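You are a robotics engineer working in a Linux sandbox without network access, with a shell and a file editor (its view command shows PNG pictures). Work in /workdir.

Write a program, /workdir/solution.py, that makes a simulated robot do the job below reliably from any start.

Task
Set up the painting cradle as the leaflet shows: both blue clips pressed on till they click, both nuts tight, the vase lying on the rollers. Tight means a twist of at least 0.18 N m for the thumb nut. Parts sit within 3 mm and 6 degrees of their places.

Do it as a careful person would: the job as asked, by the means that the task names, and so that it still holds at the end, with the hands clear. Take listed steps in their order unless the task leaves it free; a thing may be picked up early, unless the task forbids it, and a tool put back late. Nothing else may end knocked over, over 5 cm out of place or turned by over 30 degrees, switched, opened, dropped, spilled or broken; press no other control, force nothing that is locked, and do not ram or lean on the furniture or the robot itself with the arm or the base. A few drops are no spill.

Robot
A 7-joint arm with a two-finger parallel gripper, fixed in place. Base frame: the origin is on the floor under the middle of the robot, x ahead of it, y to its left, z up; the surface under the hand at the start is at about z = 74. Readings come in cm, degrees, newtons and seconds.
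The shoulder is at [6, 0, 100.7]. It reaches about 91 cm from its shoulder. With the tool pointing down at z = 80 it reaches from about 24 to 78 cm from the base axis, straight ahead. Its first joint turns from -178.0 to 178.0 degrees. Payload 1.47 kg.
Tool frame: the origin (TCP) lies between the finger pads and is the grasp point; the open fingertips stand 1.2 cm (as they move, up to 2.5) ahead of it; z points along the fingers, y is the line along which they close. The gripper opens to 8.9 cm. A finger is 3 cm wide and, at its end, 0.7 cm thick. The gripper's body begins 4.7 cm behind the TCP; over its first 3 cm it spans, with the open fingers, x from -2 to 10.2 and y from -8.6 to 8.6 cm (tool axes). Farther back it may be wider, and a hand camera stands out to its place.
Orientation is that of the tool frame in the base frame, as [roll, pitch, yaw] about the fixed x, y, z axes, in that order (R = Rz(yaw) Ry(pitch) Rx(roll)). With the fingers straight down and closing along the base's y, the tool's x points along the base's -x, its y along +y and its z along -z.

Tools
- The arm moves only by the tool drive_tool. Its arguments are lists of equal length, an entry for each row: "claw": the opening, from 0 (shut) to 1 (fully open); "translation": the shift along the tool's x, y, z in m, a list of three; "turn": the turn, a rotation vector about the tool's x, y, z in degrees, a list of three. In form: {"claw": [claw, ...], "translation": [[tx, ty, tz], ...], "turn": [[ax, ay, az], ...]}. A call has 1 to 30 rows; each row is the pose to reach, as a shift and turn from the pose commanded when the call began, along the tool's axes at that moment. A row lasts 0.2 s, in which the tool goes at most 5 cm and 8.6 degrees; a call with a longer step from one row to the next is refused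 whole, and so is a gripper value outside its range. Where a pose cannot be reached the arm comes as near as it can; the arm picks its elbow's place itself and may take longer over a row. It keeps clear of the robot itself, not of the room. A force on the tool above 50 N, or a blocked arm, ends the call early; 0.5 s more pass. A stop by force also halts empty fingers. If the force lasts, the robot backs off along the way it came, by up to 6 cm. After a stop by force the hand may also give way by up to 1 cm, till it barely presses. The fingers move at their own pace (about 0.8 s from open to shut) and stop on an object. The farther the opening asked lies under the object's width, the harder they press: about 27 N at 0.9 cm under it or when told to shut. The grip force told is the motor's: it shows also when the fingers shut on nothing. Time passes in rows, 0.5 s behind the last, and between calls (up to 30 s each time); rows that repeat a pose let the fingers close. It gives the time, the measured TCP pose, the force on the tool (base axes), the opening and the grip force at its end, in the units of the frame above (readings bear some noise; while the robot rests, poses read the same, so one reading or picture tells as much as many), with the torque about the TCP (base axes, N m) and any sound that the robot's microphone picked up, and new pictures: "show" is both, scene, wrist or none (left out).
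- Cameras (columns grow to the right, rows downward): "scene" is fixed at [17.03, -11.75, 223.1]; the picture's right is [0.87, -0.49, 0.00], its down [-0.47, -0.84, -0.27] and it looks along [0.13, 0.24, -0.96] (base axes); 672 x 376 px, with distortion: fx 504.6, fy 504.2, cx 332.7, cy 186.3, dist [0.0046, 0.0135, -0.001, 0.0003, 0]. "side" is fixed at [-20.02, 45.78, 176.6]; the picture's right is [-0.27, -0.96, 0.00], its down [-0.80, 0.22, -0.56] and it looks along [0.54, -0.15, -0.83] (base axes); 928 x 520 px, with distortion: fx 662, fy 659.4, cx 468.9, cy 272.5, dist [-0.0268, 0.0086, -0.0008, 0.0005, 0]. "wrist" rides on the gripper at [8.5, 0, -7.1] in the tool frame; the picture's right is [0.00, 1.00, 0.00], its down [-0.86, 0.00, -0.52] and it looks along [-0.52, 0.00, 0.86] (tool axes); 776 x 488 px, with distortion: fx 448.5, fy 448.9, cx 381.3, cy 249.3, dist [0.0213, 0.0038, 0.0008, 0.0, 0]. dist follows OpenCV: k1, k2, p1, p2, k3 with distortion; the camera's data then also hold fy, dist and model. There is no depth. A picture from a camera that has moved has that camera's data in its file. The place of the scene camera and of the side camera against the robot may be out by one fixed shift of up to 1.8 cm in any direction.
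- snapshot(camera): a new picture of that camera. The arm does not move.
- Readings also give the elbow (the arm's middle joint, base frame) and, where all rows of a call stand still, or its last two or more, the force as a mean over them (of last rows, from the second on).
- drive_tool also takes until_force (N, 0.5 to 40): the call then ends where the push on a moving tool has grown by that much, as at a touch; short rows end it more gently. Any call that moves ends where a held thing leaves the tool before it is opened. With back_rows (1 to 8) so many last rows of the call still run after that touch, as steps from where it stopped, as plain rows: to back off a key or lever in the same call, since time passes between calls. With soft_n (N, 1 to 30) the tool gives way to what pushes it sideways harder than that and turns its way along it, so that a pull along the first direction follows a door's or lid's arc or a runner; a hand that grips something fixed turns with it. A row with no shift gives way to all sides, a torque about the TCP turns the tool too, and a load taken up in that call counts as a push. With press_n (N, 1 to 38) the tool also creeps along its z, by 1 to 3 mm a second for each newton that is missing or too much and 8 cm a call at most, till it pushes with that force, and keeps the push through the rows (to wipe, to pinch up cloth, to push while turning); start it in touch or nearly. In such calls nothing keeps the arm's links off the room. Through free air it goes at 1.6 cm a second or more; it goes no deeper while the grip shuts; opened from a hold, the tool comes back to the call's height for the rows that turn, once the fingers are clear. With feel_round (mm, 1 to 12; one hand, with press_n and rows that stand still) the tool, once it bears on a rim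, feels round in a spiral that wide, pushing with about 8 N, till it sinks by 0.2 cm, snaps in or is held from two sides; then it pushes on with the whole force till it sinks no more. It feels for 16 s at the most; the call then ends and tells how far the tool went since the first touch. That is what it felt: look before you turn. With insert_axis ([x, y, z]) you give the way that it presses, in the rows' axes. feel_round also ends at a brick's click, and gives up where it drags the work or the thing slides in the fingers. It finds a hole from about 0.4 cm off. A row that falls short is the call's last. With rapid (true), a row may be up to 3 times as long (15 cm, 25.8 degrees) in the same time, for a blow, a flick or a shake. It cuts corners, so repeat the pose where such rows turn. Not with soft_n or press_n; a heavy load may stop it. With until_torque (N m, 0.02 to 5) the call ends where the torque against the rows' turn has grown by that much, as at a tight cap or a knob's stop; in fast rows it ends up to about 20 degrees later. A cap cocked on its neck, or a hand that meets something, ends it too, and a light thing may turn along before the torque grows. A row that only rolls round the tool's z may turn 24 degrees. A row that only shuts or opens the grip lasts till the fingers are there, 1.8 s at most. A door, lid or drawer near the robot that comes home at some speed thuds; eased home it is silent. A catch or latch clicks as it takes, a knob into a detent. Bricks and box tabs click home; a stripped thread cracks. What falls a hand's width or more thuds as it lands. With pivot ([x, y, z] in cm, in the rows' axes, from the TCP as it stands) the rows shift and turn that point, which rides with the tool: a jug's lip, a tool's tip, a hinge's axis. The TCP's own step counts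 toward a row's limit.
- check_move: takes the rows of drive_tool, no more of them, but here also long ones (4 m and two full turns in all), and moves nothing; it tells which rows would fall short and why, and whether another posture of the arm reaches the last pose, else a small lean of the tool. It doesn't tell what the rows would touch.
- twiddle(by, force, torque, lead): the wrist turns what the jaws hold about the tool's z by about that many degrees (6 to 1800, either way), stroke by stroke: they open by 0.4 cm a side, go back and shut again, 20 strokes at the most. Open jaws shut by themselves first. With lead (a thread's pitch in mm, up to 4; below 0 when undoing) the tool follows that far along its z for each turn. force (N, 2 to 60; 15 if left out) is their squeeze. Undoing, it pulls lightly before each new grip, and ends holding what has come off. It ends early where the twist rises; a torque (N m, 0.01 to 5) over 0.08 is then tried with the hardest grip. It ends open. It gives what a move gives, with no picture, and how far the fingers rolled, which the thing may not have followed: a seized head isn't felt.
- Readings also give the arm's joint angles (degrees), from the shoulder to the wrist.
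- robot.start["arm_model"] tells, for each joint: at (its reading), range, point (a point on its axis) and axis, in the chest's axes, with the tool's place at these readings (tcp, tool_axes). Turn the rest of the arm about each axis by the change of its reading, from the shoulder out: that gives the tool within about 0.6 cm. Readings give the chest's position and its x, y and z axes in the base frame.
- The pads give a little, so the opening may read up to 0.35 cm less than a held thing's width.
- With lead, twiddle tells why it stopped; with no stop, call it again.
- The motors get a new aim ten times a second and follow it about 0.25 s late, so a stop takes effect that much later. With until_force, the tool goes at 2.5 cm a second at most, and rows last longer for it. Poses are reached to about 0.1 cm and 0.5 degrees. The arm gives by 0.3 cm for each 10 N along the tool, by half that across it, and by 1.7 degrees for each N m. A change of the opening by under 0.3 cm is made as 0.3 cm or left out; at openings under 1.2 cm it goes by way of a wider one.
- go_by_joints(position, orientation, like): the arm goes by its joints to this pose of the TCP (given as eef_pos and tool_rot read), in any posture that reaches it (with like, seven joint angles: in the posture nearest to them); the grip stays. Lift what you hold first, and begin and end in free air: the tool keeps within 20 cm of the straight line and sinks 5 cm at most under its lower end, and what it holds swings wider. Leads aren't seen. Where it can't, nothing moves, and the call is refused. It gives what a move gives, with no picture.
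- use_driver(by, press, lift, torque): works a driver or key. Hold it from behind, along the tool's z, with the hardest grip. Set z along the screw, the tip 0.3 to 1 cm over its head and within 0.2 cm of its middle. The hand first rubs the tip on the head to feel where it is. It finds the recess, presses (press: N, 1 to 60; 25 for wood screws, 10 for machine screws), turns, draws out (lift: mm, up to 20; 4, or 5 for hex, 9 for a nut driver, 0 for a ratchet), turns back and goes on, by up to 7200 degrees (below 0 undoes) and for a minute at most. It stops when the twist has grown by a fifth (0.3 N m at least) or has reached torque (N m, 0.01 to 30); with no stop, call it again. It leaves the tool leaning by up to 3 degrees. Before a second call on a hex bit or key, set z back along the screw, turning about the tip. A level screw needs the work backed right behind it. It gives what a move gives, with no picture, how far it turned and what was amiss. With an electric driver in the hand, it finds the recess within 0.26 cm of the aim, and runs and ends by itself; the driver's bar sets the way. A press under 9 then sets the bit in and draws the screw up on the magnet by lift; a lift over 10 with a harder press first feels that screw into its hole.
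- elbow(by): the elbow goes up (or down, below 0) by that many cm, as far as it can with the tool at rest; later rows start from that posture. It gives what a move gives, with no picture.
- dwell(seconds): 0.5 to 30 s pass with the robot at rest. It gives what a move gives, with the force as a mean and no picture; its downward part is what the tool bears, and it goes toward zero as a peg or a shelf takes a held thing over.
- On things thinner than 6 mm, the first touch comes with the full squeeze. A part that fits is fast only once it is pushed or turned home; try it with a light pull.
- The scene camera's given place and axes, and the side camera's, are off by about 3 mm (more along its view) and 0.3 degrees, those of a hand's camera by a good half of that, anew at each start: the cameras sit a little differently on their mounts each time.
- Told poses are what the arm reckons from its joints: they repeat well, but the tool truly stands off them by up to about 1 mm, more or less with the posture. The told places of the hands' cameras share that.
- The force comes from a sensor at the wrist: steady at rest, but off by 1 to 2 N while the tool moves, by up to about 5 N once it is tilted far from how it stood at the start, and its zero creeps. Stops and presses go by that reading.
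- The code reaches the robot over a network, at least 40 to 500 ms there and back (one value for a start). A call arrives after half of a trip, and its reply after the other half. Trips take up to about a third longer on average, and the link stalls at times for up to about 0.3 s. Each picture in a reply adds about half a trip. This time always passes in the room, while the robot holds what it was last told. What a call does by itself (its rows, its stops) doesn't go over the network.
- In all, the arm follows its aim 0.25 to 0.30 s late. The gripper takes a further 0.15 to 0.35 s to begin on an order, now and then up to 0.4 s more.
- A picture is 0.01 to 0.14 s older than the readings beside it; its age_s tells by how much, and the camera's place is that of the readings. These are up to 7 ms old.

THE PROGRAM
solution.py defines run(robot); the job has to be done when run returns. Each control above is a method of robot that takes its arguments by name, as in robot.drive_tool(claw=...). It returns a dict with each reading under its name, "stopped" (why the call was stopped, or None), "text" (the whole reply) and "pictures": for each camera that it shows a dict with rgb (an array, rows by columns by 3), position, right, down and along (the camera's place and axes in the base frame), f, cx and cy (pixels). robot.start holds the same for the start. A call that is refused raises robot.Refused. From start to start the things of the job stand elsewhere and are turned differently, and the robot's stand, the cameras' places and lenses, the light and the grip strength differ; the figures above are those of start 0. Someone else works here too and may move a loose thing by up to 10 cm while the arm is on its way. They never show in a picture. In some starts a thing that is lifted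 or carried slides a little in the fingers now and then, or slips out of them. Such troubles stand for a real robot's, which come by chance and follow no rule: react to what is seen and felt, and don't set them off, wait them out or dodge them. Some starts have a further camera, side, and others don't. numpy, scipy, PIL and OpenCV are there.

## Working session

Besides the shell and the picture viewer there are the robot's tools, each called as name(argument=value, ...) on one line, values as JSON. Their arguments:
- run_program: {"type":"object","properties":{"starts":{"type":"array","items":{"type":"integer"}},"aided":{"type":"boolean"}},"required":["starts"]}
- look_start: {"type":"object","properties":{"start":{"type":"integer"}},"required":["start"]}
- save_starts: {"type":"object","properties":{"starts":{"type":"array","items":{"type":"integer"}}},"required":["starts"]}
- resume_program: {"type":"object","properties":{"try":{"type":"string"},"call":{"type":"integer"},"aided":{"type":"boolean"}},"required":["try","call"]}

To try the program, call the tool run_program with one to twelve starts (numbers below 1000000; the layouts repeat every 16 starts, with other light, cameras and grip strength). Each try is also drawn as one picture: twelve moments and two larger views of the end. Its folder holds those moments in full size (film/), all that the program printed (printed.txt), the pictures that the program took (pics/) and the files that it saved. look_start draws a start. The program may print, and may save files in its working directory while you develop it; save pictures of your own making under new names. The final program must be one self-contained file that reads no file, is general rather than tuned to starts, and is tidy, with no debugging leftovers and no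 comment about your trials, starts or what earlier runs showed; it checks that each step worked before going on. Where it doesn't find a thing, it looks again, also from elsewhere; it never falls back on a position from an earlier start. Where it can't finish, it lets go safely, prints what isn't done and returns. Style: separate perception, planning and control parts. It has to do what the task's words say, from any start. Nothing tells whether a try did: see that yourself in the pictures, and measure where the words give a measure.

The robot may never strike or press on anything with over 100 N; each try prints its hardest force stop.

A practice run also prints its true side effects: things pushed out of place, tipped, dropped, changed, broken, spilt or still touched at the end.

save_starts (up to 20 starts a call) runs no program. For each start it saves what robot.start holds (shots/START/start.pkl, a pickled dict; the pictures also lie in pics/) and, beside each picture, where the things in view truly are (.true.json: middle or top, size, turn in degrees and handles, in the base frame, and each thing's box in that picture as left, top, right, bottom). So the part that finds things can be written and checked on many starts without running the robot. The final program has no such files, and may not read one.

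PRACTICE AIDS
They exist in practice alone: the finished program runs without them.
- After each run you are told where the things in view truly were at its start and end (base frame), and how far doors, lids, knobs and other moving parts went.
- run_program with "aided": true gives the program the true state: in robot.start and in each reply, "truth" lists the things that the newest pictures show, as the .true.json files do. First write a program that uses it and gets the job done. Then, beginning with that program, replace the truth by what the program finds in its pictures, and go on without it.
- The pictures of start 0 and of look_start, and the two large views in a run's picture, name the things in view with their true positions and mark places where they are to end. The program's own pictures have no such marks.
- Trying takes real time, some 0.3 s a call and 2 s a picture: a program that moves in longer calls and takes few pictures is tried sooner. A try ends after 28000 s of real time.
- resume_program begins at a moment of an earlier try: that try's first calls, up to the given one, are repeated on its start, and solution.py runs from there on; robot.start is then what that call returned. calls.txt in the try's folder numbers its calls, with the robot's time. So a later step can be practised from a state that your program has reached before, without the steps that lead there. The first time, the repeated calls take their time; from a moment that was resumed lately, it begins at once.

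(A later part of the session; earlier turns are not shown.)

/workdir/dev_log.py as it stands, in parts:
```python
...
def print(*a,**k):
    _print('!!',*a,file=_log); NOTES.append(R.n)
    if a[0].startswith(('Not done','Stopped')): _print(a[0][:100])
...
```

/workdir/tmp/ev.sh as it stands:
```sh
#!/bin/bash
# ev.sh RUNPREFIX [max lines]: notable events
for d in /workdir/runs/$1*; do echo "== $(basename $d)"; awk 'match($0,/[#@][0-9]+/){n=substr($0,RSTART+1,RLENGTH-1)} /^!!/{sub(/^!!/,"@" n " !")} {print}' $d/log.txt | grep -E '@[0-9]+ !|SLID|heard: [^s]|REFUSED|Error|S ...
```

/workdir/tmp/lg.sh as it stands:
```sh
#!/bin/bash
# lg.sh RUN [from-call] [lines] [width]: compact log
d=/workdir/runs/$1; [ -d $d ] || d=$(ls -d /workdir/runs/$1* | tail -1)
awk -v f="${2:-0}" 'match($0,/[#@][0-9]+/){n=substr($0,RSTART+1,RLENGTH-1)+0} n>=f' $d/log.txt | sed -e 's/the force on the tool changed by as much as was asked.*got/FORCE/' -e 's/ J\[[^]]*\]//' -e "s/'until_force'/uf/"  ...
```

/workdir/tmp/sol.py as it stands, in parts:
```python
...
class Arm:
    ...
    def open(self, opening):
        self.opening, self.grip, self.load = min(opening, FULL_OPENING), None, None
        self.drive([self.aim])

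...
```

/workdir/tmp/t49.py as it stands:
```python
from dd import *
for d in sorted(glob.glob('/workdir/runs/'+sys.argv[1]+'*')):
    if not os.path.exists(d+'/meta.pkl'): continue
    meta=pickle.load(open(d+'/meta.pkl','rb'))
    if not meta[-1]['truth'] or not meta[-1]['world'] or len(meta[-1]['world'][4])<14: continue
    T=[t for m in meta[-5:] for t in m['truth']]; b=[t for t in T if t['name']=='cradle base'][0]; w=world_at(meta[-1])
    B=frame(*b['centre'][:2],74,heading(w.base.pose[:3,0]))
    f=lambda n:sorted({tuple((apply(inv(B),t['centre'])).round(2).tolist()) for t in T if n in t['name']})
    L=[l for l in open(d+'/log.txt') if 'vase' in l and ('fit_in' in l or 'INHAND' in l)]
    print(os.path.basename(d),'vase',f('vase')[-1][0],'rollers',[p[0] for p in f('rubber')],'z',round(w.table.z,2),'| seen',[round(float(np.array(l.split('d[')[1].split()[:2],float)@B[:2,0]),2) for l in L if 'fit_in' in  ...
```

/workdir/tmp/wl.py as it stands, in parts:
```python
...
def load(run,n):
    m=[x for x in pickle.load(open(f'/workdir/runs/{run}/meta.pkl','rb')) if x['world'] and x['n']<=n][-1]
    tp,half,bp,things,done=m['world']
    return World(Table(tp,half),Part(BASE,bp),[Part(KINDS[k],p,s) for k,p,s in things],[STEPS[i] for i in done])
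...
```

run_program(starts=[316,317,318,319,322,326,328,334], aided=true)

```text
start 316: the program ran to its end; ended at 1056 s after 326 calls; force stops 0; side effects: none; picture: runs/041_start316/film.png
truly, at the start (base frame, cm): cradle base middle [57.0, 2.0, 79.0], turned -90.0 degrees; drip pan middle [59.9, -42.3, 74.9], turned -5.0 degrees; slotted cheek middle [72.0, 34.0, 78.0], turned -85.0 degrees; rubber roller middle [54.3, 27.2, 76.2], turned -94.0 degrees; rest pillar middle [43.9, -20.7, 76.9], turned -3.0 degrees; slotted cheek middle [72.5, 28.0, 78.0], turned -85.0 degrees; rubber roller middle [51.3, 55.4, 75.4], turned 158.0 degrees; rest pillar middle [48.2, -29.6, 76.9], turned -30.0 degrees; hand rest middle [44.5, 5.8, 74.6], turned -92.0 degrees; brush cup middle [61.3, -21.0, 76.4], turned -72.0 degrees; half painted vase middle [74.0, -33.4, 80.0], turned -54.0 degrees; keeper clip middle [57.0, 42.1, 74.9], turned -150.0 degrees; thumb nut middle [69.0, -9.7, 74.9], turned 72.0 degrees; keeper clip middle [45.9, 40.6, 74.9], turned 107.0 degrees; thumb nut middle [52.9, -31.8, 74.9], turned 5.0 degrees; leaflet middle [81.9, 2.0, 87.3], turned -90.0 degrees
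truly, at the end (base frame, cm): cradle base middle [57.0, 2.0, 79.0], turned -90.0 degrees; drip pan middle [59.2, 1.8, 75.9], turned -90.0 degrees; slotted cheek middle [59.2, -5.5, 78.2], turned -90.0 degrees; rubber roller middle [57.0, 2.0, 79.6], turned -90.0 degrees; rest pillar middle [50.8, -9.0, 78.9], turned -10.0 degrees; slotted cheek middle [59.2, 9.5, 78.2], turned -90.0 degrees; rubber roller middle [61.5, 2.0, 79.6], turned 90.0 degrees; rest pillar middle [50.8, 12.9, 78.9], turned 18.0 degrees; hand rest middle [50.8, 2.0, 82.4], turned -90.0 degrees; brush cup middle [60.9, -10.1, 77.4], turned -114.0 degrees; half painted vase middle [59.3, 2.0, 82.7], turned 0.0 degrees; keeper clip middle [59.2, -5.5, 80.7], turned -90.0 degrees; thumb nut middle [50.8, -9.0, 83.9], turned 118.0 degrees; keeper clip middle [59.2, 9.5, 80.7], turned 90.0 degrees; thumb nut middle [50.8, 13.0, 83.9], turned 105.0 degrees; leaflet middle [81.9, 2.0, 87.3], turned -90.0 degrees
notes [247, 326]

start 317: the program ran to its end; ended at 999 s after 319 calls; force stops 0; side effects: none; picture: runs/041_start317/film.png
truly, at the start (base frame, cm): cradle base middle [52.0, 2.0, 79.0], turned -90.0 degrees; drip pan middle [53.2, -42.5, 74.9], turned 167.0 degrees; slotted cheek middle [69.3, 31.0, 78.0], turned -82.0 degrees; rubber roller middle [37.1, 39.6, 75.4], turned -112.0 degrees; rest pillar middle [37.8, -23.5, 76.9], turned -128.0 degrees; slotted cheek middle [70.2, 25.1, 78.0], turned -82.0 degrees; rubber roller middle [55.4, 33.1, 76.2], turned -93.0 degrees; rest pillar middle [55.3, -33.4, 76.9], turned -55.0 degrees; hand rest middle [34.6, 8.8, 74.6], turned -95.0 degrees; brush cup middle [36.2, -33.7, 76.4], turned -16.0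 degrees; half painted vase middle [44.3, -19.9, 80.0], turned 3.0 degrees; keeper clip middle [74.2, 43.1, 74.9], turned -74.0 degrees; thumb nut middle [61.1, -35.7, 74.9], turned -175.0 degrees; keeper clip middle [43.7, 21.6, 74.9], turned -90.0 degrees; thumb nut middle [51.6, -27.5, 74.9], turned -21.0 degrees; leaflet middle [74.5, -4.2, 87.3], turned -89.0 degrees
truly, at the end (base frame, cm): cradle base middle [52.0, 2.0, 79.0], turned -90.0 degrees; drip pan middle [54.2, 1.9, 75.9], turned 90.0 degrees; slotted cheek middle [54.2, 9.5, 78.2], turned -90.0 degrees; rubber roller middle [56.5, 1.9, 79.6], turned -90.0 degrees; rest pillar middle [45.8, -9.0, 78.9], turned -124.0 degrees; slotted cheek middle [54.2, -5.5, 78.2], turned -90.0 degrees; rubber roller middle [52.1, 1.9, 79.6], turned -90.0 degrees; rest pillar middle [45.8, 12.9, 78.9], turned -6.0 degrees; hand rest middle [45.7, 1.9, 82.4], turned -90.0 degrees; brush cup middle [56.0, -10.1, 77.4], turned -34.0 degrees; half painted vase middle [54.2, 2.2, 82.8], turned 180.0 degrees; keeper clip middle [54.2, -5.5, 80.7], turned 90.0 degrees; thumb nut middle [45.8, -9.0, 83.9], turned 111.0 degrees; keeper clip middle [54.2, 9.5, 80.7], turned -90.0 degrees; thumb nut middle [45.8, 13.0, 83.9], turned 81.0 degrees; leaflet middle [74.5, -4.2, 87.3], turned -89.0 degrees
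notes [49, 319]

start 318: the program ran to its end; ended at 1049 s after 332 calls; force stops 0; side effects: none; picture: runs/041_start318/film.png
truly, at the start (base frame, cm): cradle base middle [42.4, 31.1, 79.0], turned -45.0 degrees; drip pan middle [85.6, 20.7, 74.9], turned 168.0 degrees; slotted cheek middle [29.7, 67.4, 78.0], turned -33.0 degrees; rubber roller middle [24.3, 78.5, 75.4], turned 56.0 degrees; rest pillar middle [86.7, 4.0, 76.9], turned -150.0 degrees; slotted cheek middle [34.8, 64.2, 78.0], turned -33.0 degrees; rubber roller middle [25.1, 51.7, 76.2], turned -42.0 degrees; rest pillar middle [41.6, 9.0, 76.9], turned -15.0 degrees; hand rest middle [24.9, 26.6, 74.6], turned -57.0 degrees; brush cup middle [60.0, 15.6, 76.4], turned 145.0 degrees; half painted vase middle [69.3, 15.0, 80.0], turned 60.0 degrees; keeper clip middle [-1.7, 63.0, 74.9], turned 65.0 degrees; thumb nut middle [47.6, 10.5, 74.9], turned 67.0 degrees; keeper clip middle [6.3, 58.1, 74.9], turned -40.0 degrees; thumb nut middle [64.8, -6.5, 74.9], turned -172.0 degrees; roller holder middle [23.2, 49.6, 74.7], turned -42.0 degrees
truly, at the end (base frame, cm): cradle base middle [42.4, 31.1, 79.0], turned -45.0 degrees; drip pan middle [43.9, 32.7, 75.9], turned 135.0 degrees; slotted cheek middle [38.7, 38.0, 78.2], turned -45.0 degrees; rubber roller middle [45.6, 34.2, 79.6], turned 135.0 degrees; rest pillar middle [45.8, 19.0, 78.9], turned -42.0 degrees; slotted cheek middle [49.3, 27.4, 78.2], turned -45.0 degrees; rubber roller middle [42.4, 31.1, 79.6], turned -45.0 degrees; rest pillar middle [30.3, 34.5, 78.9], turned 38.0 degrees; hand rest middle [38.0, 26.8, 82.4], turned -45.0 degrees; brush cup middle [53.9, 25.4, 77.4], turned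 85.0 degrees; half painted vase middle [44.0, 32.7, 82.7], turned 45.0 degrees; keeper clip middle [49.3, 27.4, 80.7], turned 135.0 degrees; thumb nut middle [45.8, 18.9, 83.9], turned 13.0 degrees; keeper clip middle [38.7, 38.0, 80.7], turned -45.0 degrees; thumb nut middle [30.3, 34.5, 83.9], turned -54.0 degrees; leaflet middle [57.2, 47.2, 87.3], turned -44.0 degrees
notes [332]

start 319: the program ran to its end; ended at 1025 s after 323 calls; force stops 0; side effects: none; picture: runs/041_start319/film.png
truly, at the start (base frame, cm): cradle base middle [42.4, 38.2, 79.0], turned -45.0 degrees; drip pan middle [69.6, 8.0, 74.9], turned 48.0 degrees; slotted cheek middle [29.3, 75.9, 78.0], turned -47.0 degrees; rubber roller middle [17.4, 49.7, 75.4], turned -59.0 degrees; rest pillar middle [79.9, 37.1, 76.9], turned 90.0 degrees; slotted cheek middle [33.4, 71.6, 78.0], turned -47.0 degrees; rubber roller middle [26.4, 58.9, 76.2], turned -44.0 degrees; rest pillar middle [40.8, 21.9, 76.9], turned -11.0 degrees; hand rest middle [24.0, 30.7, 74.6], turned 132.0 degrees; brush cup middle [69.2, 19.2, 76.4], turned 171.0 degrees; half painted vase middle [64.7, 28.4, 80.0], turned 38.0 degrees; keeper clip middle [13.1, 69.8, 74.9], turned 142.0 degrees; thumb nut middle [54.0, 43.5, 74.9], turned -27.0 degrees; keeper clip middle [4.0, 73.0, 74.9], turned 52.0 degrees; thumb nut middle [58.6, 19.8, 74.9], turned -171.0 degrees; roller holder middle [24.5, 56.9, 74.7], turned -44.0 degrees
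truly, at the end (base frame, cm): cradle base middle [42.4, 38.2, 79.0], turned -45.0 degrees; drip pan middle [43.9, 39.8, 75.9], turned 135.0 degrees; slotted cheek middle [49.3, 34.5, 78.2], turned -45.0 degrees; rubber roller middle [42.4, 38.2, 79.6], turned -45.0 degrees; rest pillar middle [45.7, 26.0, 78.9], turned 158.0 degrees; slotted cheek middle [38.6, 45.1, 78.2], turned -45.0 degrees; rubber roller middle [45.6, 41.3, 79.6], turned -45.0 degrees; rest pillar middle [30.2, 41.5, 78.9], turned 31.0 degrees; hand rest middle [38.1, 33.8, 82.4], turned 135.0 degrees; brush cup middle [53.8, 32.5, 77.4], turned 129.0 degrees; half painted vase middle [43.9, 39.8, 82.8], turned 45.0 degrees; keeper clip middle [38.6, 45.1, 80.7], turned 135.0 degrees; thumb nut middle [30.3, 41.6, 83.9], turned -13.0 degrees; keeper clip middle [49.3, 34.5, 80.7], turned 135.0 degrees; thumb nut middle [45.8, 26.0, 83.9], turned 134.0 degrees; leaflet middle [60.0, 55.8, 87.3], turned -45.0 degrees
notes [228, 323]

start 322: the program ran to its end; ended at 1198 s after 376 calls; force stops 0; side effects: none; picture: runs/041_start322/film.png
truly, at the start (base frame, cm): cradle base middle [47.0, 22.0, 79.0], turned -90.0 degrees; drip pan middle [45.4, -27.3, 74.9], turned 86.0 degrees; slotted cheek middle [59.5, 56.2, 78.0], turned -78.0 degrees; rubber roller middle [30.9, 42.1, 75.4], turned -67.0 degrees; rest pillar middle [37.1, -2.7, 76.9], turned -25.0 degrees; slotted cheek middle [60.7, 50.4, 78.0], turned -78.0 degrees; rubber roller middle [46.9, 50.3, 76.2], turned -76.0 degrees; rest pillar middle [47.6, 0.1, 76.9], turned -100.0 degrees; hand rest middle [30.4, 16.5, 74.6], turned -81.0 degrees; brush cup middle [77.2, -7.6, 76.4], turned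 -166.0 degrees; half painted vase middle [53.5, -5.3, 80.0], turned -86.0 degrees; keeper clip middle [50.0, 64.0, 74.9], turned 95.0 degrees; thumb nut middle [51.6, -13.5, 74.9], turned -114.0 degrees; keeper clip middle [54.4, 70.9, 74.9], turned 133.0 degrees; thumb nut middle [43.6, -7.7, 74.9], turned -162.0 degrees; roller holder middle [44.2, 49.6, 74.7], turned -76.0 degrees
truly, at the end (base frame, cm): cradle base middle [47.0, 22.0, 79.0], turned -90.0 degrees; drip pan middle [49.2, 22.0, 75.9], turned 90.0 degrees; slotted cheek middle [49.3, 14.5, 78.2], turned 90.0 degrees; rubber roller middle [51.5, 21.9, 79.6], turned -90.0 degrees; rest pillar middle [40.9, 11.0, 78.9], turned -61.0 degrees; slotted cheek middle [49.3, 29.5, 78.2], turned -90.0 degrees; rubber roller middle [47.0, 22.0, 79.6], turned -90.0 degrees; rest pillar middle [40.8, 32.9, 78.9], turned -54.0 degrees; hand rest middle [40.8, 22.0, 82.4], turned -90.0 degrees; brush cup middle [51.1, 9.9, 77.4], turned -88.0 degrees; half painted vase middle [49.3, 22.0, 82.7], turned -2.0 degrees; keeper clip middle [49.3, 29.5, 80.7], turned -90.0 degrees; thumb nut middle [40.8, 33.0, 83.9], turned -69.0 degrees; keeper clip middle [49.3, 14.5, 80.7], turned 90.0 degrees; thumb nut middle [40.8, 11.0, 83.9], turned 106.0 degrees; leaflet middle [70.3, 21.0, 87.3], turned -89.0 degrees
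notes [233, 254, 376]

start 326: the program ran to its end; ended at 1051 s after 312 calls; force stops 0; side effects: none; picture: runs/041_start326/film.png
truly, at the start (base frame, cm): cradle base middle [37.7, 40.8, 79.0], turned 127.0 degrees; drip pan middle [62.9, 7.3, 74.9], turned 130.0 degrees; slotted cheek middle [21.7, 74.1, 78.0], turned -21.0 degrees; rubber roller middle [2.5, 55.6, 75.4], turned 159.0 degrees; rest pillar middle [69.6, 32.9, 76.9], turned -98.0 degrees; slotted cheek middle [27.3, 71.9, 78.0], turned -21.0 degrees; rubber roller middle [18.9, 59.9, 76.2], turned -46.0 degrees; rest pillar middle [54.4, 17.6, 76.9], turned -133.0 degrees; hand rest middle [18.4, 35.4, 74.6], turned -64.0 degrees; brush cup middle [32.1, 21.2, 76.4], turned 134.0 degrees; half painted vase middle [47.8, 13.9, 80.0], turned 77.0 degrees; keeper clip middle [6.8, 80.1, 74.9], turned -135.0 degrees; thumb nut middle [53.1, 25.7, 74.9], turned 49.0 degrees; keeper clip middle [5.6, 67.8, 74.9], turned -19.0 degrees; thumb nut middle [60.2, 22.9, 74.9], turned -146.0 degrees; leaflet middle [52.9, 55.8, 87.3], turned -45.0 degrees
truly, at the end (base frame, cm): cradle base middle [37.7, 40.8, 79.0], turned 127.0 degrees; drip pan middle [35.9, 39.7, 75.9], turned 127.0 degrees; slotted cheek middle [40.4, 33.5, 78.2], turned -53.0 degrees; rubber roller middle [37.6, 40.8, 79.6], turned 127.0 degrees; rest pillar middle [35.9, 53.2, 78.9], turned -99.0 degrees; slotted cheek middle [31.3, 45.5, 78.2], turned -53.0 degrees; rubber roller middle [34.1, 38.1, 79.6], turned -53.0 degrees; rest pillar middle [49.2, 35.7, 78.9], turned -116.0 degrees; hand rest middle [42.6, 44.4, 82.4], turned -53.0 degrees; brush cup middle [27.2, 47.9, 77.4],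 turned -156.0 degrees; half painted vase middle [35.9, 39.4, 82.7], turned 37.0 degrees; keeper clip middle [31.3, 45.5, 80.7], turned -53.0 degrees; thumb nut middle [36.0, 53.3, 83.9], turned 47.0 degrees; keeper clip middle [40.4, 33.5, 80.7], turned -53.0 degrees; thumb nut middle [49.3, 35.8, 83.9], turned -176.0 degrees; leaflet middle [52.9, 55.8, 87.3], turned -45.0 degrees
notes [312]

start 328: the program ran to its end; ended at 994 s after 298 calls; force stops 0; side effects: none; picture: runs/041_start328/film.png
truly, at the start (base frame, cm): cradle base middle [38.9, 34.7, 79.0], turned -45.0 degrees; drip pan middle [57.3, 20.4, 74.9], turned -56.0 degrees; slotted cheek middle [25.4, 67.1, 78.0], turned -44.0 degrees; rubber roller middle [-1.9, 64.6, 75.4], turned -131.0 degrees; rest pillar middle [28.4, 18.8, 76.9], turned -140.0 degrees; slotted cheek middle [29.8, 62.9, 78.0], turned -44.0 degrees; rubber roller middle [11.5, 41.0, 75.4], turned 146.0 degrees; rest pillar middle [52.9, 37.1, 76.9], turned -92.0 degrees; hand rest middle [29.8, 25.0, 74.6], turned -41.0 degrees; brush cup middle [73.6, 8.8, 76.4], turned -173.0 degrees; half painted vase middle [72.9, 24.4, 80.0], turned 174.0 degrees; keeper clip middle [13.4, 71.0, 74.9], turned -53.0 degrees; thumb nut middle [46.3, 9.4, 74.9], turned 149.0 degrees; keeper clip middle [24.0, 78.3, 74.9], turned 19.0 degrees; thumb nut middle [48.0, 15.8, 74.9], turned -174.0 degrees; roller holder middle [19.8, 53.0, 74.7], turned -45.0 degrees
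truly, at the end (base frame, cm): cradle base middle [38.9, 34.7, 79.0], turned -45.0 degrees; drip pan middle [40.4, 36.2, 75.9], turned -45.0 degrees; slotted cheek middle [45.7, 30.9, 78.2], turned -45.0 degrees; rubber roller middle [38.8, 34.6, 79.6], turned -45.0 degrees; rest pillar middle [42.2, 22.5, 78.9], turned -163.0 degrees; slotted cheek middle [35.1, 41.5, 78.2], turned -45.0 degrees; rubber roller middle [42.0, 37.7, 79.6], turned 135.0 degrees; rest pillar middle [26.7, 38.0, 78.9], turned -63.0 degrees; hand rest middle [34.5, 30.3, 82.4], turned -45.0 degrees; brush cup middle [50.2, 29.0, 77.4], turned 150.0 degrees; half painted vase middle [40.3, 36.3, 82.7], turned 45.0 degrees; keeper clip middle [35.1, 41.5, 80.7], turned -45.0 degrees; thumb nut middle [42.3, 22.5, 83.9], turned 74.0 degrees; keeper clip middle [45.7, 30.9, 80.7], turned 135.0 degrees; thumb nut middle [26.7, 38.1, 83.9], turned -139.0 degrees; leaflet middle [56.5, 52.2, 87.3], turned -45.0 degrees
notes [298]

start 334: the program ran to its end; ended at 1056 s after 309 calls; force stops 0; side effects: none; picture: runs/041_start334/film.png
truly, at the start (base frame, cm): cradle base middle [42.4, 31.1, 79.0], turned -45.0 degrees; drip pan middle [85.6, 20.7, 74.9], turned 168.0 degrees; slotted cheek middle [29.7, 67.4, 78.0], turned -33.0 degrees; rubber roller middle [24.3, 78.5, 75.4], turned 56.0 degrees; rest pillar middle [86.7, 4.0, 76.9], turned -150.0 degrees; slotted cheek middle [34.8, 64.2, 78.0], turned -33.0 degrees; rubber roller middle [25.1, 51.7, 76.2], turned -42.0 degrees; rest pillar middle [41.6, 9.0, 76.9], turned -15.0 degrees; hand rest middle [24.9, 26.6, 74.6], turned -57.0 degrees; brush cup middle [60.0, 15.6, 76.4], turned 145.0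 degrees; half painted vase middle [69.3, 15.0, 80.0], turned 60.0 degrees; keeper clip middle [-1.7, 63.0, 74.9], turned 65.0 degrees; thumb nut middle [47.6, 10.5, 74.9], turned 67.0 degrees; keeper clip middle [6.3, 58.1, 74.9], turned -40.0 degrees; thumb nut middle [64.8, -6.5, 74.9], turned -172.0 degrees; roller holder middle [23.2, 49.6, 74.7], turned -42.0 degrees
truly, at the end (base frame, cm): cradle base middle [42.4, 31.1, 79.0], turned -45.0 degrees; drip pan middle [43.9, 32.7, 75.9], turned 135.0 degrees; slotted cheek middle [38.7, 38.0, 78.2], turned -45.0 degrees; rubber roller middle [45.5, 34.2, 79.6], turned 135.0 degrees; rest pillar middle [45.8, 19.0, 78.9], turned -45.0 degrees; slotted cheek middle [49.3, 27.4, 78.2], turned -45.0 degrees; rubber roller middle [42.4, 31.2, 79.6], turned -45.0 degrees; rest pillar middle [30.3, 34.4, 78.9], turned 37.0 degrees; hand rest middle [38.1, 26.8, 82.4], turned -45.0 degrees; brush cup middle [53.9, 25.4, 77.4], turned 86.0 degrees; half painted vase middle [43.9, 32.7, 82.7], turned 45.0 degrees; keeper clip middle [49.3, 27.4, 80.7], turned 135.0 degrees; thumb nut middle [45.8, 18.9, 83.9], turned 13.0 degrees; keeper clip middle [38.7, 38.0, 80.7], turned -45.0 degrees; thumb nut middle [30.3, 34.5, 83.9], turned -54.0 degrees; leaflet middle [57.2, 47.2, 87.3], turned -44.0 degrees
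notes [116, 309]
```

```bash
cd /workdir; tmp/ev.sh 041 8 90; export OMP_NUM_THREADS=1; python tmp/t49.py 041 | tail -12 | cut -c1-200; cat > tmp/chk2.py <<'E'
# final truth of aided dev runs against the places
import sys,glob,pickle,numpy as np
P={'pan':[(0,2.2,75.9)],'cheek':[(s*7.5,2.2,78.2) for s in(-1,1)],'roller':[(0,2.2+s*2.2,79.6) for s in(-1,1)],
'clip':[(s*7.5,2.2,80.7) for s in(-1,1)],'pillar':[(s*11,-6.2,78.9) for s in(-1,1)],'rest':[(0,-6.2,82.4)],
'nut':[(s*11,-6.2,83.9) for s in(-1,1)],'cup':[(12.1,4,77.4)],'vase':[(0,2.2,82.77)]}
for d in sorted(glob.glob('/workdir/runs/'+sys.argv[1]+'*')):
    ms=pickle.load(open(d+'/meta.pkl','rb')); b=[t for m in ms for t in m['truth'] if t['name']=='cradle base'][-1]
    a=np.radians(b['yaw']); c,s=np.cos(a),np.sin(a); got={}
    for m in ms[-5:]:
        for t in m['truth']:
            k=t['name'].split()[-1]
            if k in P:
                x,y,z=np.subtract(t['centre'],[*b['centre'][:2],0]); l=np.array([c*x+s*y,-s*x+c*y,z])
                e,i=min((np.linalg.norm(l-p),i) for i,p in enumerate(P[k])); got[k,i]=(round(float(e)*10,1),k,t['tilt'])
    print(d[-8:],len(got),max(got.values()),[(k,t) for e,k,t in got.values() if k in('cup','nut','clip','pan') and t>3])
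E
python tmp/chk2.py 041 | paste -sd'|'
```

```text
== 041_start316
@247 ! nut does not show where it was|@257 7s FOUND nut [68.23 -5.42 74.99] mytilt0 s0.97 err[ 0.03 -0.02 0.09] 0.0 tilt0
== 041_start317
@49 ! pan: the part has left the fingers|@62 18s FOUND pan [ 53.31 -42.23 75.01] mytilt0 s0.90 err[0.01 0.07 0.11] 0.0 tilt0|@104 INHAND cheek off[-0.24 0.17 0.12] tilt1 SLID|@171 INHAND clip off[-0.15 0.11 0.2 ] tilt1 SLID|@188 INHAND clip off[0.07 0.02 0.26] tilt0 SLID
== 041_start318
@283 INHAND vase off[-1.9 0. 1.6] tilt90 SLID|@308 11s FOUND vase [42.64 34.08 83.28] mytilt101 s0.63 err[ 0.14 -0.02 0.08] 0.0 tilt101
== 041_start319
@228 ! nut does not show where it was|@239 5s FOUND nut [58.57 26.19 74.87] mytilt0 s0.97 err[-0.13 0.09 -0.03] 0.0 tilt0
== 041_start322
@233 ! pillar: the part has left the fingers|@245 5s FOUND pillar [38.31 -0.46 76.92] mytilt0 s0.95 err[ 0.01 -0.06 0.02] 0.0 tilt0|@254 ! pillar: the part has left the fingers|@266 7s FOUND pillar [38.37 0.18 76.9 ] mytilt0 s0.93 err[ 0.07 -0.02 -0. ] 0.0 tilt0|@293 INHAND hand off[ 0.02 -0.1 0.42] tilt4 SLID
== 041_start326
@56 INHAND pan off[-0.22 -0.06 0.11] tilt0 SLID
== 041_start328
@170 INHAND clip off[0.04 0.02 0.28] tilt0 SLID
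== 041_start334
@116 ! roller does not show where it was|@127 10s FOUND roller [23.81 72.23 75.4 ] mytilt6 s0.96 err[-0.09 -0.07 -0. ] 0.7 tilt19
041_start316 vase -0.0 rollers [-0.01, 0.0] z 74.15 | seen [-0.07]
041_start317 vase -0.2 rollers [0.1, 0.1] z 74.19 | seen [-0.19]
041_start318 vase 0.0 rollers [-0.0, 0.07] z 74.07 | seen [-0.89, 0.01]
041_start319 vase -0.07 rollers [0.0, 0.08] z 74.06 | seen [-0.05]
041_start322 vase 0.01 rollers [0.0, 0.11] z 74.01 | seen [-0.01]
041_start326 vase -0.03 rollers [0.01, 0.06] z 74.08 | seen [-0.08]
041_start328 vase -0.15 rollers [0.0, 0.05] z 74.11 | seen [-0.19]
041_start334 vase -0.06 rollers [-0.07, 0.01] z 74.05 | seen [-0.09]
start316 14 (2.0, 'pan', 0) []|start317 14 (2.0, 'vase', 90) []|start318 14 (1.2, 'cup', 0) []|start319 14 (1.0, 'pillar', 0) []|start322 14 (1.4, 'roller', 11) []|start326 14 (2.3, 'pan', 0) []|start328 14 (1.8, 'vase', 90) []|start334 14 (1.2, 'rest', 0) []
```

```bash
cd /workdir; tmp/lg.sh 041_start322 229 10 150; tmp/lg.sh 041_start322 250 9 150; tmp/lg.sh 041_start318 281 14 170
```

```text
    @229 sight rest pillar s0.84 n79 d[-0.04  0.01  0.    0.    0.    0.  ] err[ 0.01 -0.02  0.01] 0.0 tilt0
  #230 d1  t550 p[37.06,-2.71,79.91] r[179.9,0.1,-6.1] F[-0.4,0.3,-0.1] w2.15 g18.6 
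    @231 take rest pillar s0.80 n58 d[-0.04  0.03  0.    0.    0.    0.  ] err[0.01 0.   0.01] 0.0 tilt0
  #232 d6 {uf: 15} t552 p[37.11,-2.75,82.88] r[179.8,0.1,-6.1] F[-0.4,0.3,-0.9] w2.15 g18.6 
> put @232 rest pillar cost0.4 lean0/0 open4.8/3.6
  #233 d15  t554 p[39.14,2.0,85.0] r[-179.7,-0.1,-22.1] F[-0.4,0.1,0.0] w1.77 g0.0 stopped in row 6: the held thing left the tool; the commanded pose 
! put @233 Slipped: the part has left the fingers
!! rest pillar: the part has left the fingers
  #234 d1  t555 p[39.15,2.05,85.03] r[-179.7,0.0,-22.0] F[-0.2,0.5,-0.3] w3.57 g0.1 
  #235 d3  t556 p[39.19,2.05,90.06] r[-179.7,-0.1,-22.0] F[-0.4,0.4,-0.1] w3.57 g0.1 
  #250 d21 {uf: 8} t599 p[38.28,-0.43,79.91] r[-180.0,0.1,-4.3] F[-0.3,0.2,0.0] w4.81 g0.1 
    @251 sight rest pillar s0.79 n79 d[0.02 0.04 0.   0.   0.   0.  ] err[-0.02  0.02  0.02] 0.0 tilt0
  #252 d1  t601 p[38.27,-0.42,79.91] r[-180.0,0.1,-4.3] F[-0.3,0.3,0.0] w2.15 g18.4 
    @253 take rest pillar s0.75 n60 d[ 0.01  0.08  0.   -0.   -0.    0.  ] err[-0.02  0.06  0.02] 0.0 tilt0
  #254 d6 {uf: 15} t604 p[38.23,-0.43,82.96] r[-179.9,-0.1,-4.4] F[-0.3,0.4,-0.3] w1.83 g0.1 stopped in row 6: the held thing left the tool; the comma
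!! rest pillar: the part has left the fingers
  #255 d1  t606 p[38.23,-0.42,82.95] r[-179.9,-0.1,-4.4] F[-0.1,0.4,-0.3] w3.65 g0.0 
  #256 d3  t607 p[38.22,-0.43,87.99] r[-180.0,-0.2,-4.4] F[-0.7,0.7,-0.1] w3.65 g0.0 
> search @256 rest pillar rest pillar
  #281 d7 {uf: 15} t916 p[68.79,16.53,84.04] r[179.7,-50.0,-69.1] F[-0.1,0.3,-0.7] w4.85 g16.3 
> put @281 vase cost2.8 lean50/40 open7.6/6.4
  #282 d23  t921 p[44.77,31.85,88.17] r[-179.7,40.0,-44.5] F[-0.1,0.9,-1.1] w4.85 g16.8 
    @283 INHAND vase off[-1.9  0.   1.6] tilt90 SLID
    @283 sight_base cradle base s0.86 n228 d[ 0.02  0.02 -0.   -0.   -0.    0.14] err[0.11 0.03 0.12] 0.2 tilt0
  #284 d2  t922 p[44.78,31.85,88.18] r[-179.7,40.0,-44.5] F[-0.1,0.9,-1.1] w4.85 g16.3 
  #285 d15 {uf: 4} t925 p[44.76,31.89,85.24] r[-179.9,40.3,-44.7] F[-0.2,0.6,-1.3] w4.85 g15.7 stopped in row 12: FORCE
    @285 insert SHORT [-0.04 -0.03  0.88] True
  #286 d1  t927 p[44.78,31.87,85.26] r[-179.9,40.3,-44.7] F[-0.2,0.7,-0.2] w6.39 g0.1 
  #287 d6  t928 p[47.91,28.67,90.64] r[-179.8,40.2,-44.7] F[-0.1,1.2,-0.3] w6.39 g0.0 
  #288 d16  t933 p[46.0,25.85,99.17] r[-180.0,3.6,-74.7] F[0.0,1.3,0.2] w8.87 g0.1 
  #290 d19  t937 p[51.19,32.47,99.16] r[179.8,3.9,-1.8] F[-0.3,0.9,0.1] w8.87 g0.1 
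  #292 d17  t941 p[41.44,30.36,100.28] r[180.0,-31.1,40.4] F[-0.4,0.8,0.2] w8.87 g0.0 
  #294 d17  t946 p[44.96,39.65,99.14] r[179.9,4.0,82.3] F[0.0,1.2,0.3] w8.87 g0.1 
```

run_program(starts=[400,401,402,403,404,405,406,407,408,409,410,411], aided=true)

```text
start 400: the simulator could not run this start; take another

start 401: the simulator could not run this start; take another

start 402: the simulator could not run this start; take another

start 403: the simulator could not run this start; take another

start 404: the simulator could not run this start; take another

start 405: the program ran to its end; ended at 1044 s after 304 calls; force stops 0; side effects: none; picture: runs/042_start405/film.png
truly, at the start (base frame, cm): cradle base middle [46.0, 27.6, 79.0], turned -45.0 degrees; drip pan middle [77.4, 6.4, 74.9], turned 19.0 degrees; slotted cheek middle [32.5, 60.8, 78.0], turned -45.0 degrees; rubber roller middle [21.8, 41.1, 76.2], turned -31.0 degrees; rest pillar middle [57.1, 9.0, 76.9], turned -166.0 degrees; slotted cheek middle [36.8, 56.6, 78.0], turned -45.0 degrees; rubber roller middle [26.8, 68.7, 75.4], turned 29.0 degrees; rest pillar middle [57.5, 2.0, 76.9], turned 147.0 degrees; hand rest middle [31.3, 18.3, 74.6], turned -39.0 degrees; brush cup middle [59.9, -3.2, 76.4], turned -29.0 degrees; half painted vase middle [81.3, 18.7, 80.0], turned 129.0 degrees; keeper clip middle [10.1, 38.2, 74.9], turned 55.0 degrees; thumb nut middle [63.1, 6.4, 74.9], turned -72.0 degrees; keeper clip middle [11.2, 59.3, 74.9], turned 114.0 degrees; thumb nut middle [46.8, 7.8, 74.9], turned 161.0 degrees; roller holder middle [23.3, 43.5, 74.7], turned -31.0 degrees
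truly, at the end (base frame, cm): cradle base middle [46.0, 27.6, 79.0], turned -45.0 degrees; drip pan middle [47.6, 29.2, 75.9], turned -45.0 degrees; slotted cheek middle [42.2, 34.5, 78.2], turned -45.0 degrees; rubber roller middle [45.9, 27.6, 79.6], turned -45.0 degrees; rest pillar middle [33.8, 30.9, 78.9], turned -110.0 degrees; slotted cheek middle [52.9, 23.9, 78.2], turned -45.0 degrees; rubber roller middle [49.1, 30.8, 79.6], turned -45.0 degrees; rest pillar middle [49.4, 15.4, 78.9], turned 139.0 degrees; hand rest middle [41.6, 23.3, 82.4], turned -45.0 degrees; brush cup middle [57.4, 21.9, 77.4], turned -47.0 degrees; half painted vase middle [47.6, 29.1, 82.7], turned 45.0 degrees; keeper clip middle [52.9, 23.9, 80.7], turned -45.0 degrees; thumb nut middle [33.8, 31.0, 83.9], turned 34.0 degrees; keeper clip middle [42.2, 34.5, 80.7], turned 136.0 degrees; thumb nut middle [49.4, 15.4, 83.9], turned 81.0 degrees; leaflet middle [61.8, 43.7, 87.3], turned -38.0 degrees
notes [304]

start 406: the simulator could not run this start; take another

start 407: the simulator could not run this start; take another

start 408: the simulator could not run this start; take another

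start 409: the program ran to its end; ended at 1043 s after 310 calls; force stops 0; side effects: none; picture: runs/042_start409/film.png
truly, at the start (base frame, cm): cradle base middle [53.0, 27.6, 79.0], turned -45.0 degrees; drip pan middle [64.9, 7.0, 74.9], turned -148.0 degrees; slotted cheek middle [37.5, 64.6, 78.0], turned -39.0 degrees; rubber roller middle [18.4, 67.9, 75.4], turned -131.0 degrees; rest pillar middle [73.9, 17.2, 76.9], turned -111.0 degrees; slotted cheek middle [42.2, 60.9, 78.0], turned -39.0 degrees; rubber roller middle [35.3, 45.9, 76.2], turned -72.0 degrees; rest pillar middle [51.1, 3.6, 76.9], turned -35.0 degrees; hand rest middle [44.9, 16.1, 74.6], turned -44.0 degrees; brush cup middle [70.7, 1.1, 76.4], turned 28.0 degrees; half painted vase middle [79.2, -5.3, 80.0], turned -90.0 degrees; keeper clip middle [10.3, 48.5, 74.9], turned 147.0 degrees; thumb nut middle [38.8, 11.7, 74.9], turned 171.0 degrees; keeper clip middle [27.0, 30.8, 74.9], turned 12.0 degrees; thumb nut middle [81.3, 17.0, 74.9], turned 30.0 degrees; roller holder middle [32.6, 45.0, 74.7], turned -72.0 degrees
truly, at the end (base frame, cm): cradle base middle [53.0, 27.6, 79.0], turned -45.0 degrees; drip pan middle [54.6, 29.3, 75.9], turned 135.0 degrees; slotted cheek middle [59.9, 23.9, 78.2], turned -45.0 degrees; rubber roller middle [56.1, 30.8, 79.6], turned 135.0 degrees; rest pillar middle [40.9, 30.9, 78.9], turned -84.0 degrees; slotted cheek middle [49.3, 34.5, 78.2], turned -45.0 degrees; rubber roller middle [53.1, 27.6, 79.6], turned -45.0 degrees; rest pillar middle [56.5, 15.4, 78.9], turned -29.0 degrees; hand rest middle [48.7, 23.3, 82.4], turned -45.0 degrees; brush cup middle [64.3, 21.9, 77.4], turned 4.0 degrees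; half painted vase middle [54.6, 29.3, 82.8], turned -135.0 degrees; keeper clip middle [49.3, 34.5, 80.7], turned 135.0 degrees; thumb nut middle [40.9, 31.0, 83.9], turned -95.0 degrees; keeper clip middle [59.9, 23.9, 80.7], turned -45.0 degrees; thumb nut middle [56.4, 15.4, 83.9], turned 45.0 degrees; leaflet middle [69.3, 44.1, 87.3], turned -42.0 degrees
notes [310]

start 410: the simulator could not run this start; take another

start 411: the program ran to its end; ended at 1067 s after 299 calls; force stops 0; side effects: none; picture: runs/042_start411/film.png
truly, at the start (base frame, cm): cradle base middle [42.4, 38.2, 79.0], turned -45.0 degrees; drip pan middle [67.5, -1.5, 74.9], turned 89.0 degrees; slotted cheek middle [31.8, 76.6, 78.0], turned -44.0 degrees; rubber roller middle [14.0, 47.9, 75.4], turned 78.0 degrees; rest pillar middle [80.6, 25.0, 76.9], turned -6.0 degrees; slotted cheek middle [36.1, 72.5, 78.0], turned -44.0 degrees; rubber roller middle [26.7, 59.5, 76.2], turned -43.0 degrees; rest pillar middle [51.8, 12.1, 76.9], turned 114.0 degrees; hand rest middle [30.7, 29.6, 74.6], turned -52.0 degrees; brush cup middle [45.6, 15.5, 76.4], turned 49.0 degrees; half painted vase middle [84.5, 16.1, 80.0], turned 133.0 degrees; keeper clip middle [12.7, 64.3, 74.9], turned -47.0 degrees; thumb nut middle [58.1, 22.6, 74.9], turned -12.0 degrees; keeper clip middle [4.1, 57.1, 74.9], turned 16.0 degrees; thumb nut middle [55.8, 4.7, 74.9], turned 56.0 degrees
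truly, at the end (base frame, cm): cradle base middle [42.4, 38.2, 79.0], turned -45.0 degrees; drip pan middle [43.9, 39.8, 75.9], turned 135.0 degrees; slotted cheek middle [49.2, 34.5, 78.2], turned -45.0 degrees; rubber roller middle [42.3, 38.2, 79.6], turned 135.0 degrees; rest pillar middle [45.7, 26.0, 78.9], turned -72.0 degrees; slotted cheek middle [38.6, 45.1, 78.2], turned -45.0 degrees; rubber roller middle [45.4, 41.4, 79.6], turned -45.0 degrees; rest pillar middle [30.2, 41.6, 78.9], turned 157.0 degrees; hand rest middle [37.9, 33.8, 82.4], turned -45.0 degrees; brush cup middle [53.8, 32.5, 77.4], turned 6.0 degrees; half painted vase middle [43.9, 39.8, 82.7], turned 45.0 degrees; keeper clip middle [38.6, 45.1, 80.7], turned -45.0 degrees; thumb nut middle [30.2, 41.6, 83.9], turned 51.0 degrees; keeper clip middle [49.2, 34.5, 80.7], turned -45.0 degrees; thumb nut middle [45.8, 26.0, 83.9], turned -18.0 degrees; leaflet middle [59.2, 55.4, 87.3], turned -48.0 degrees
notes [299]
```

```bash
cd /workdir; for d in runs/042*; do echo "$d: $(ls $d | tr '\n' ' ') $(tail -1 $d/log.txt 2>/dev/null | cut -c1-80)"; done; df -h /workdir | tail -1; du -sh runs; free -m | head -2
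```

```text
runs/042_start400: log.txt meta.pkl pics printed.txt solution.py      @40 find hand rest [([29.1, 24.9, 74.6], 0.85)]
runs/042_start401: log.txt meta.pkl pics printed.txt solution.py      @41 find brush cup [([71.1, 3.6, 76.4], 0.79)]
runs/042_start402: log.txt meta.pkl pics printed.txt solution.py      @41 find brush cup [([77.2, -7.5, 76.5], 0.55)]
runs/042_start403: log.txt meta.pkl pics printed.txt solution.py      @40 find thumb nut [([52.9, 10.2, 75.0], 0.97), ([55.2, -3.2, 75.0], 0.97)]
runs/042_start404: log.txt meta.pkl pics printed.txt solution.py      @41 find roller holder [([46.9, 22.9, 74.8], 0.86)]
runs/042_start405: calls.txt cam.pkl film film.png log.txt meta.pkl pics printed.txt solution.py  cpu 75.17463033599999
runs/042_start406: log.txt meta.pkl pics printed.txt solution.py      @40 find slotted cheek [([27.2, 71.9, 78.1], 0.82), ([21.6, 74.0, 78.1], 0.7
runs/042_start407: log.txt meta.pkl pics printed.txt solution.py      @41 find roller holder [([45.4, 31.9, 74.8], 0.9)]
runs/042_start408: log.txt meta.pkl pics printed.txt solution.py      @41 find roller holder [([19.6, 53.0, 74.9], 0.89)]
runs/042_start409: calls.txt cam.pkl film film.png log.txt meta.pkl pics printed.txt solution.py  cpu 74.922976291
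runs/042_start410: log.txt meta.pkl pics printed.txt solution.py      @41 find drip pan [([34.9, -34.9, 74.9], 0.97)]
runs/042_start411: calls.txt cam.pkl film film.png log.txt meta.pkl pics printed.txt solution.py  cpu 73.16513550100001
/dev/vda        252G  7.7G   74G  10% /
6.1G	runs
               total        used        free      shared  buff/cache   available
Mem:            3984         375        3521          13         323        3608
```

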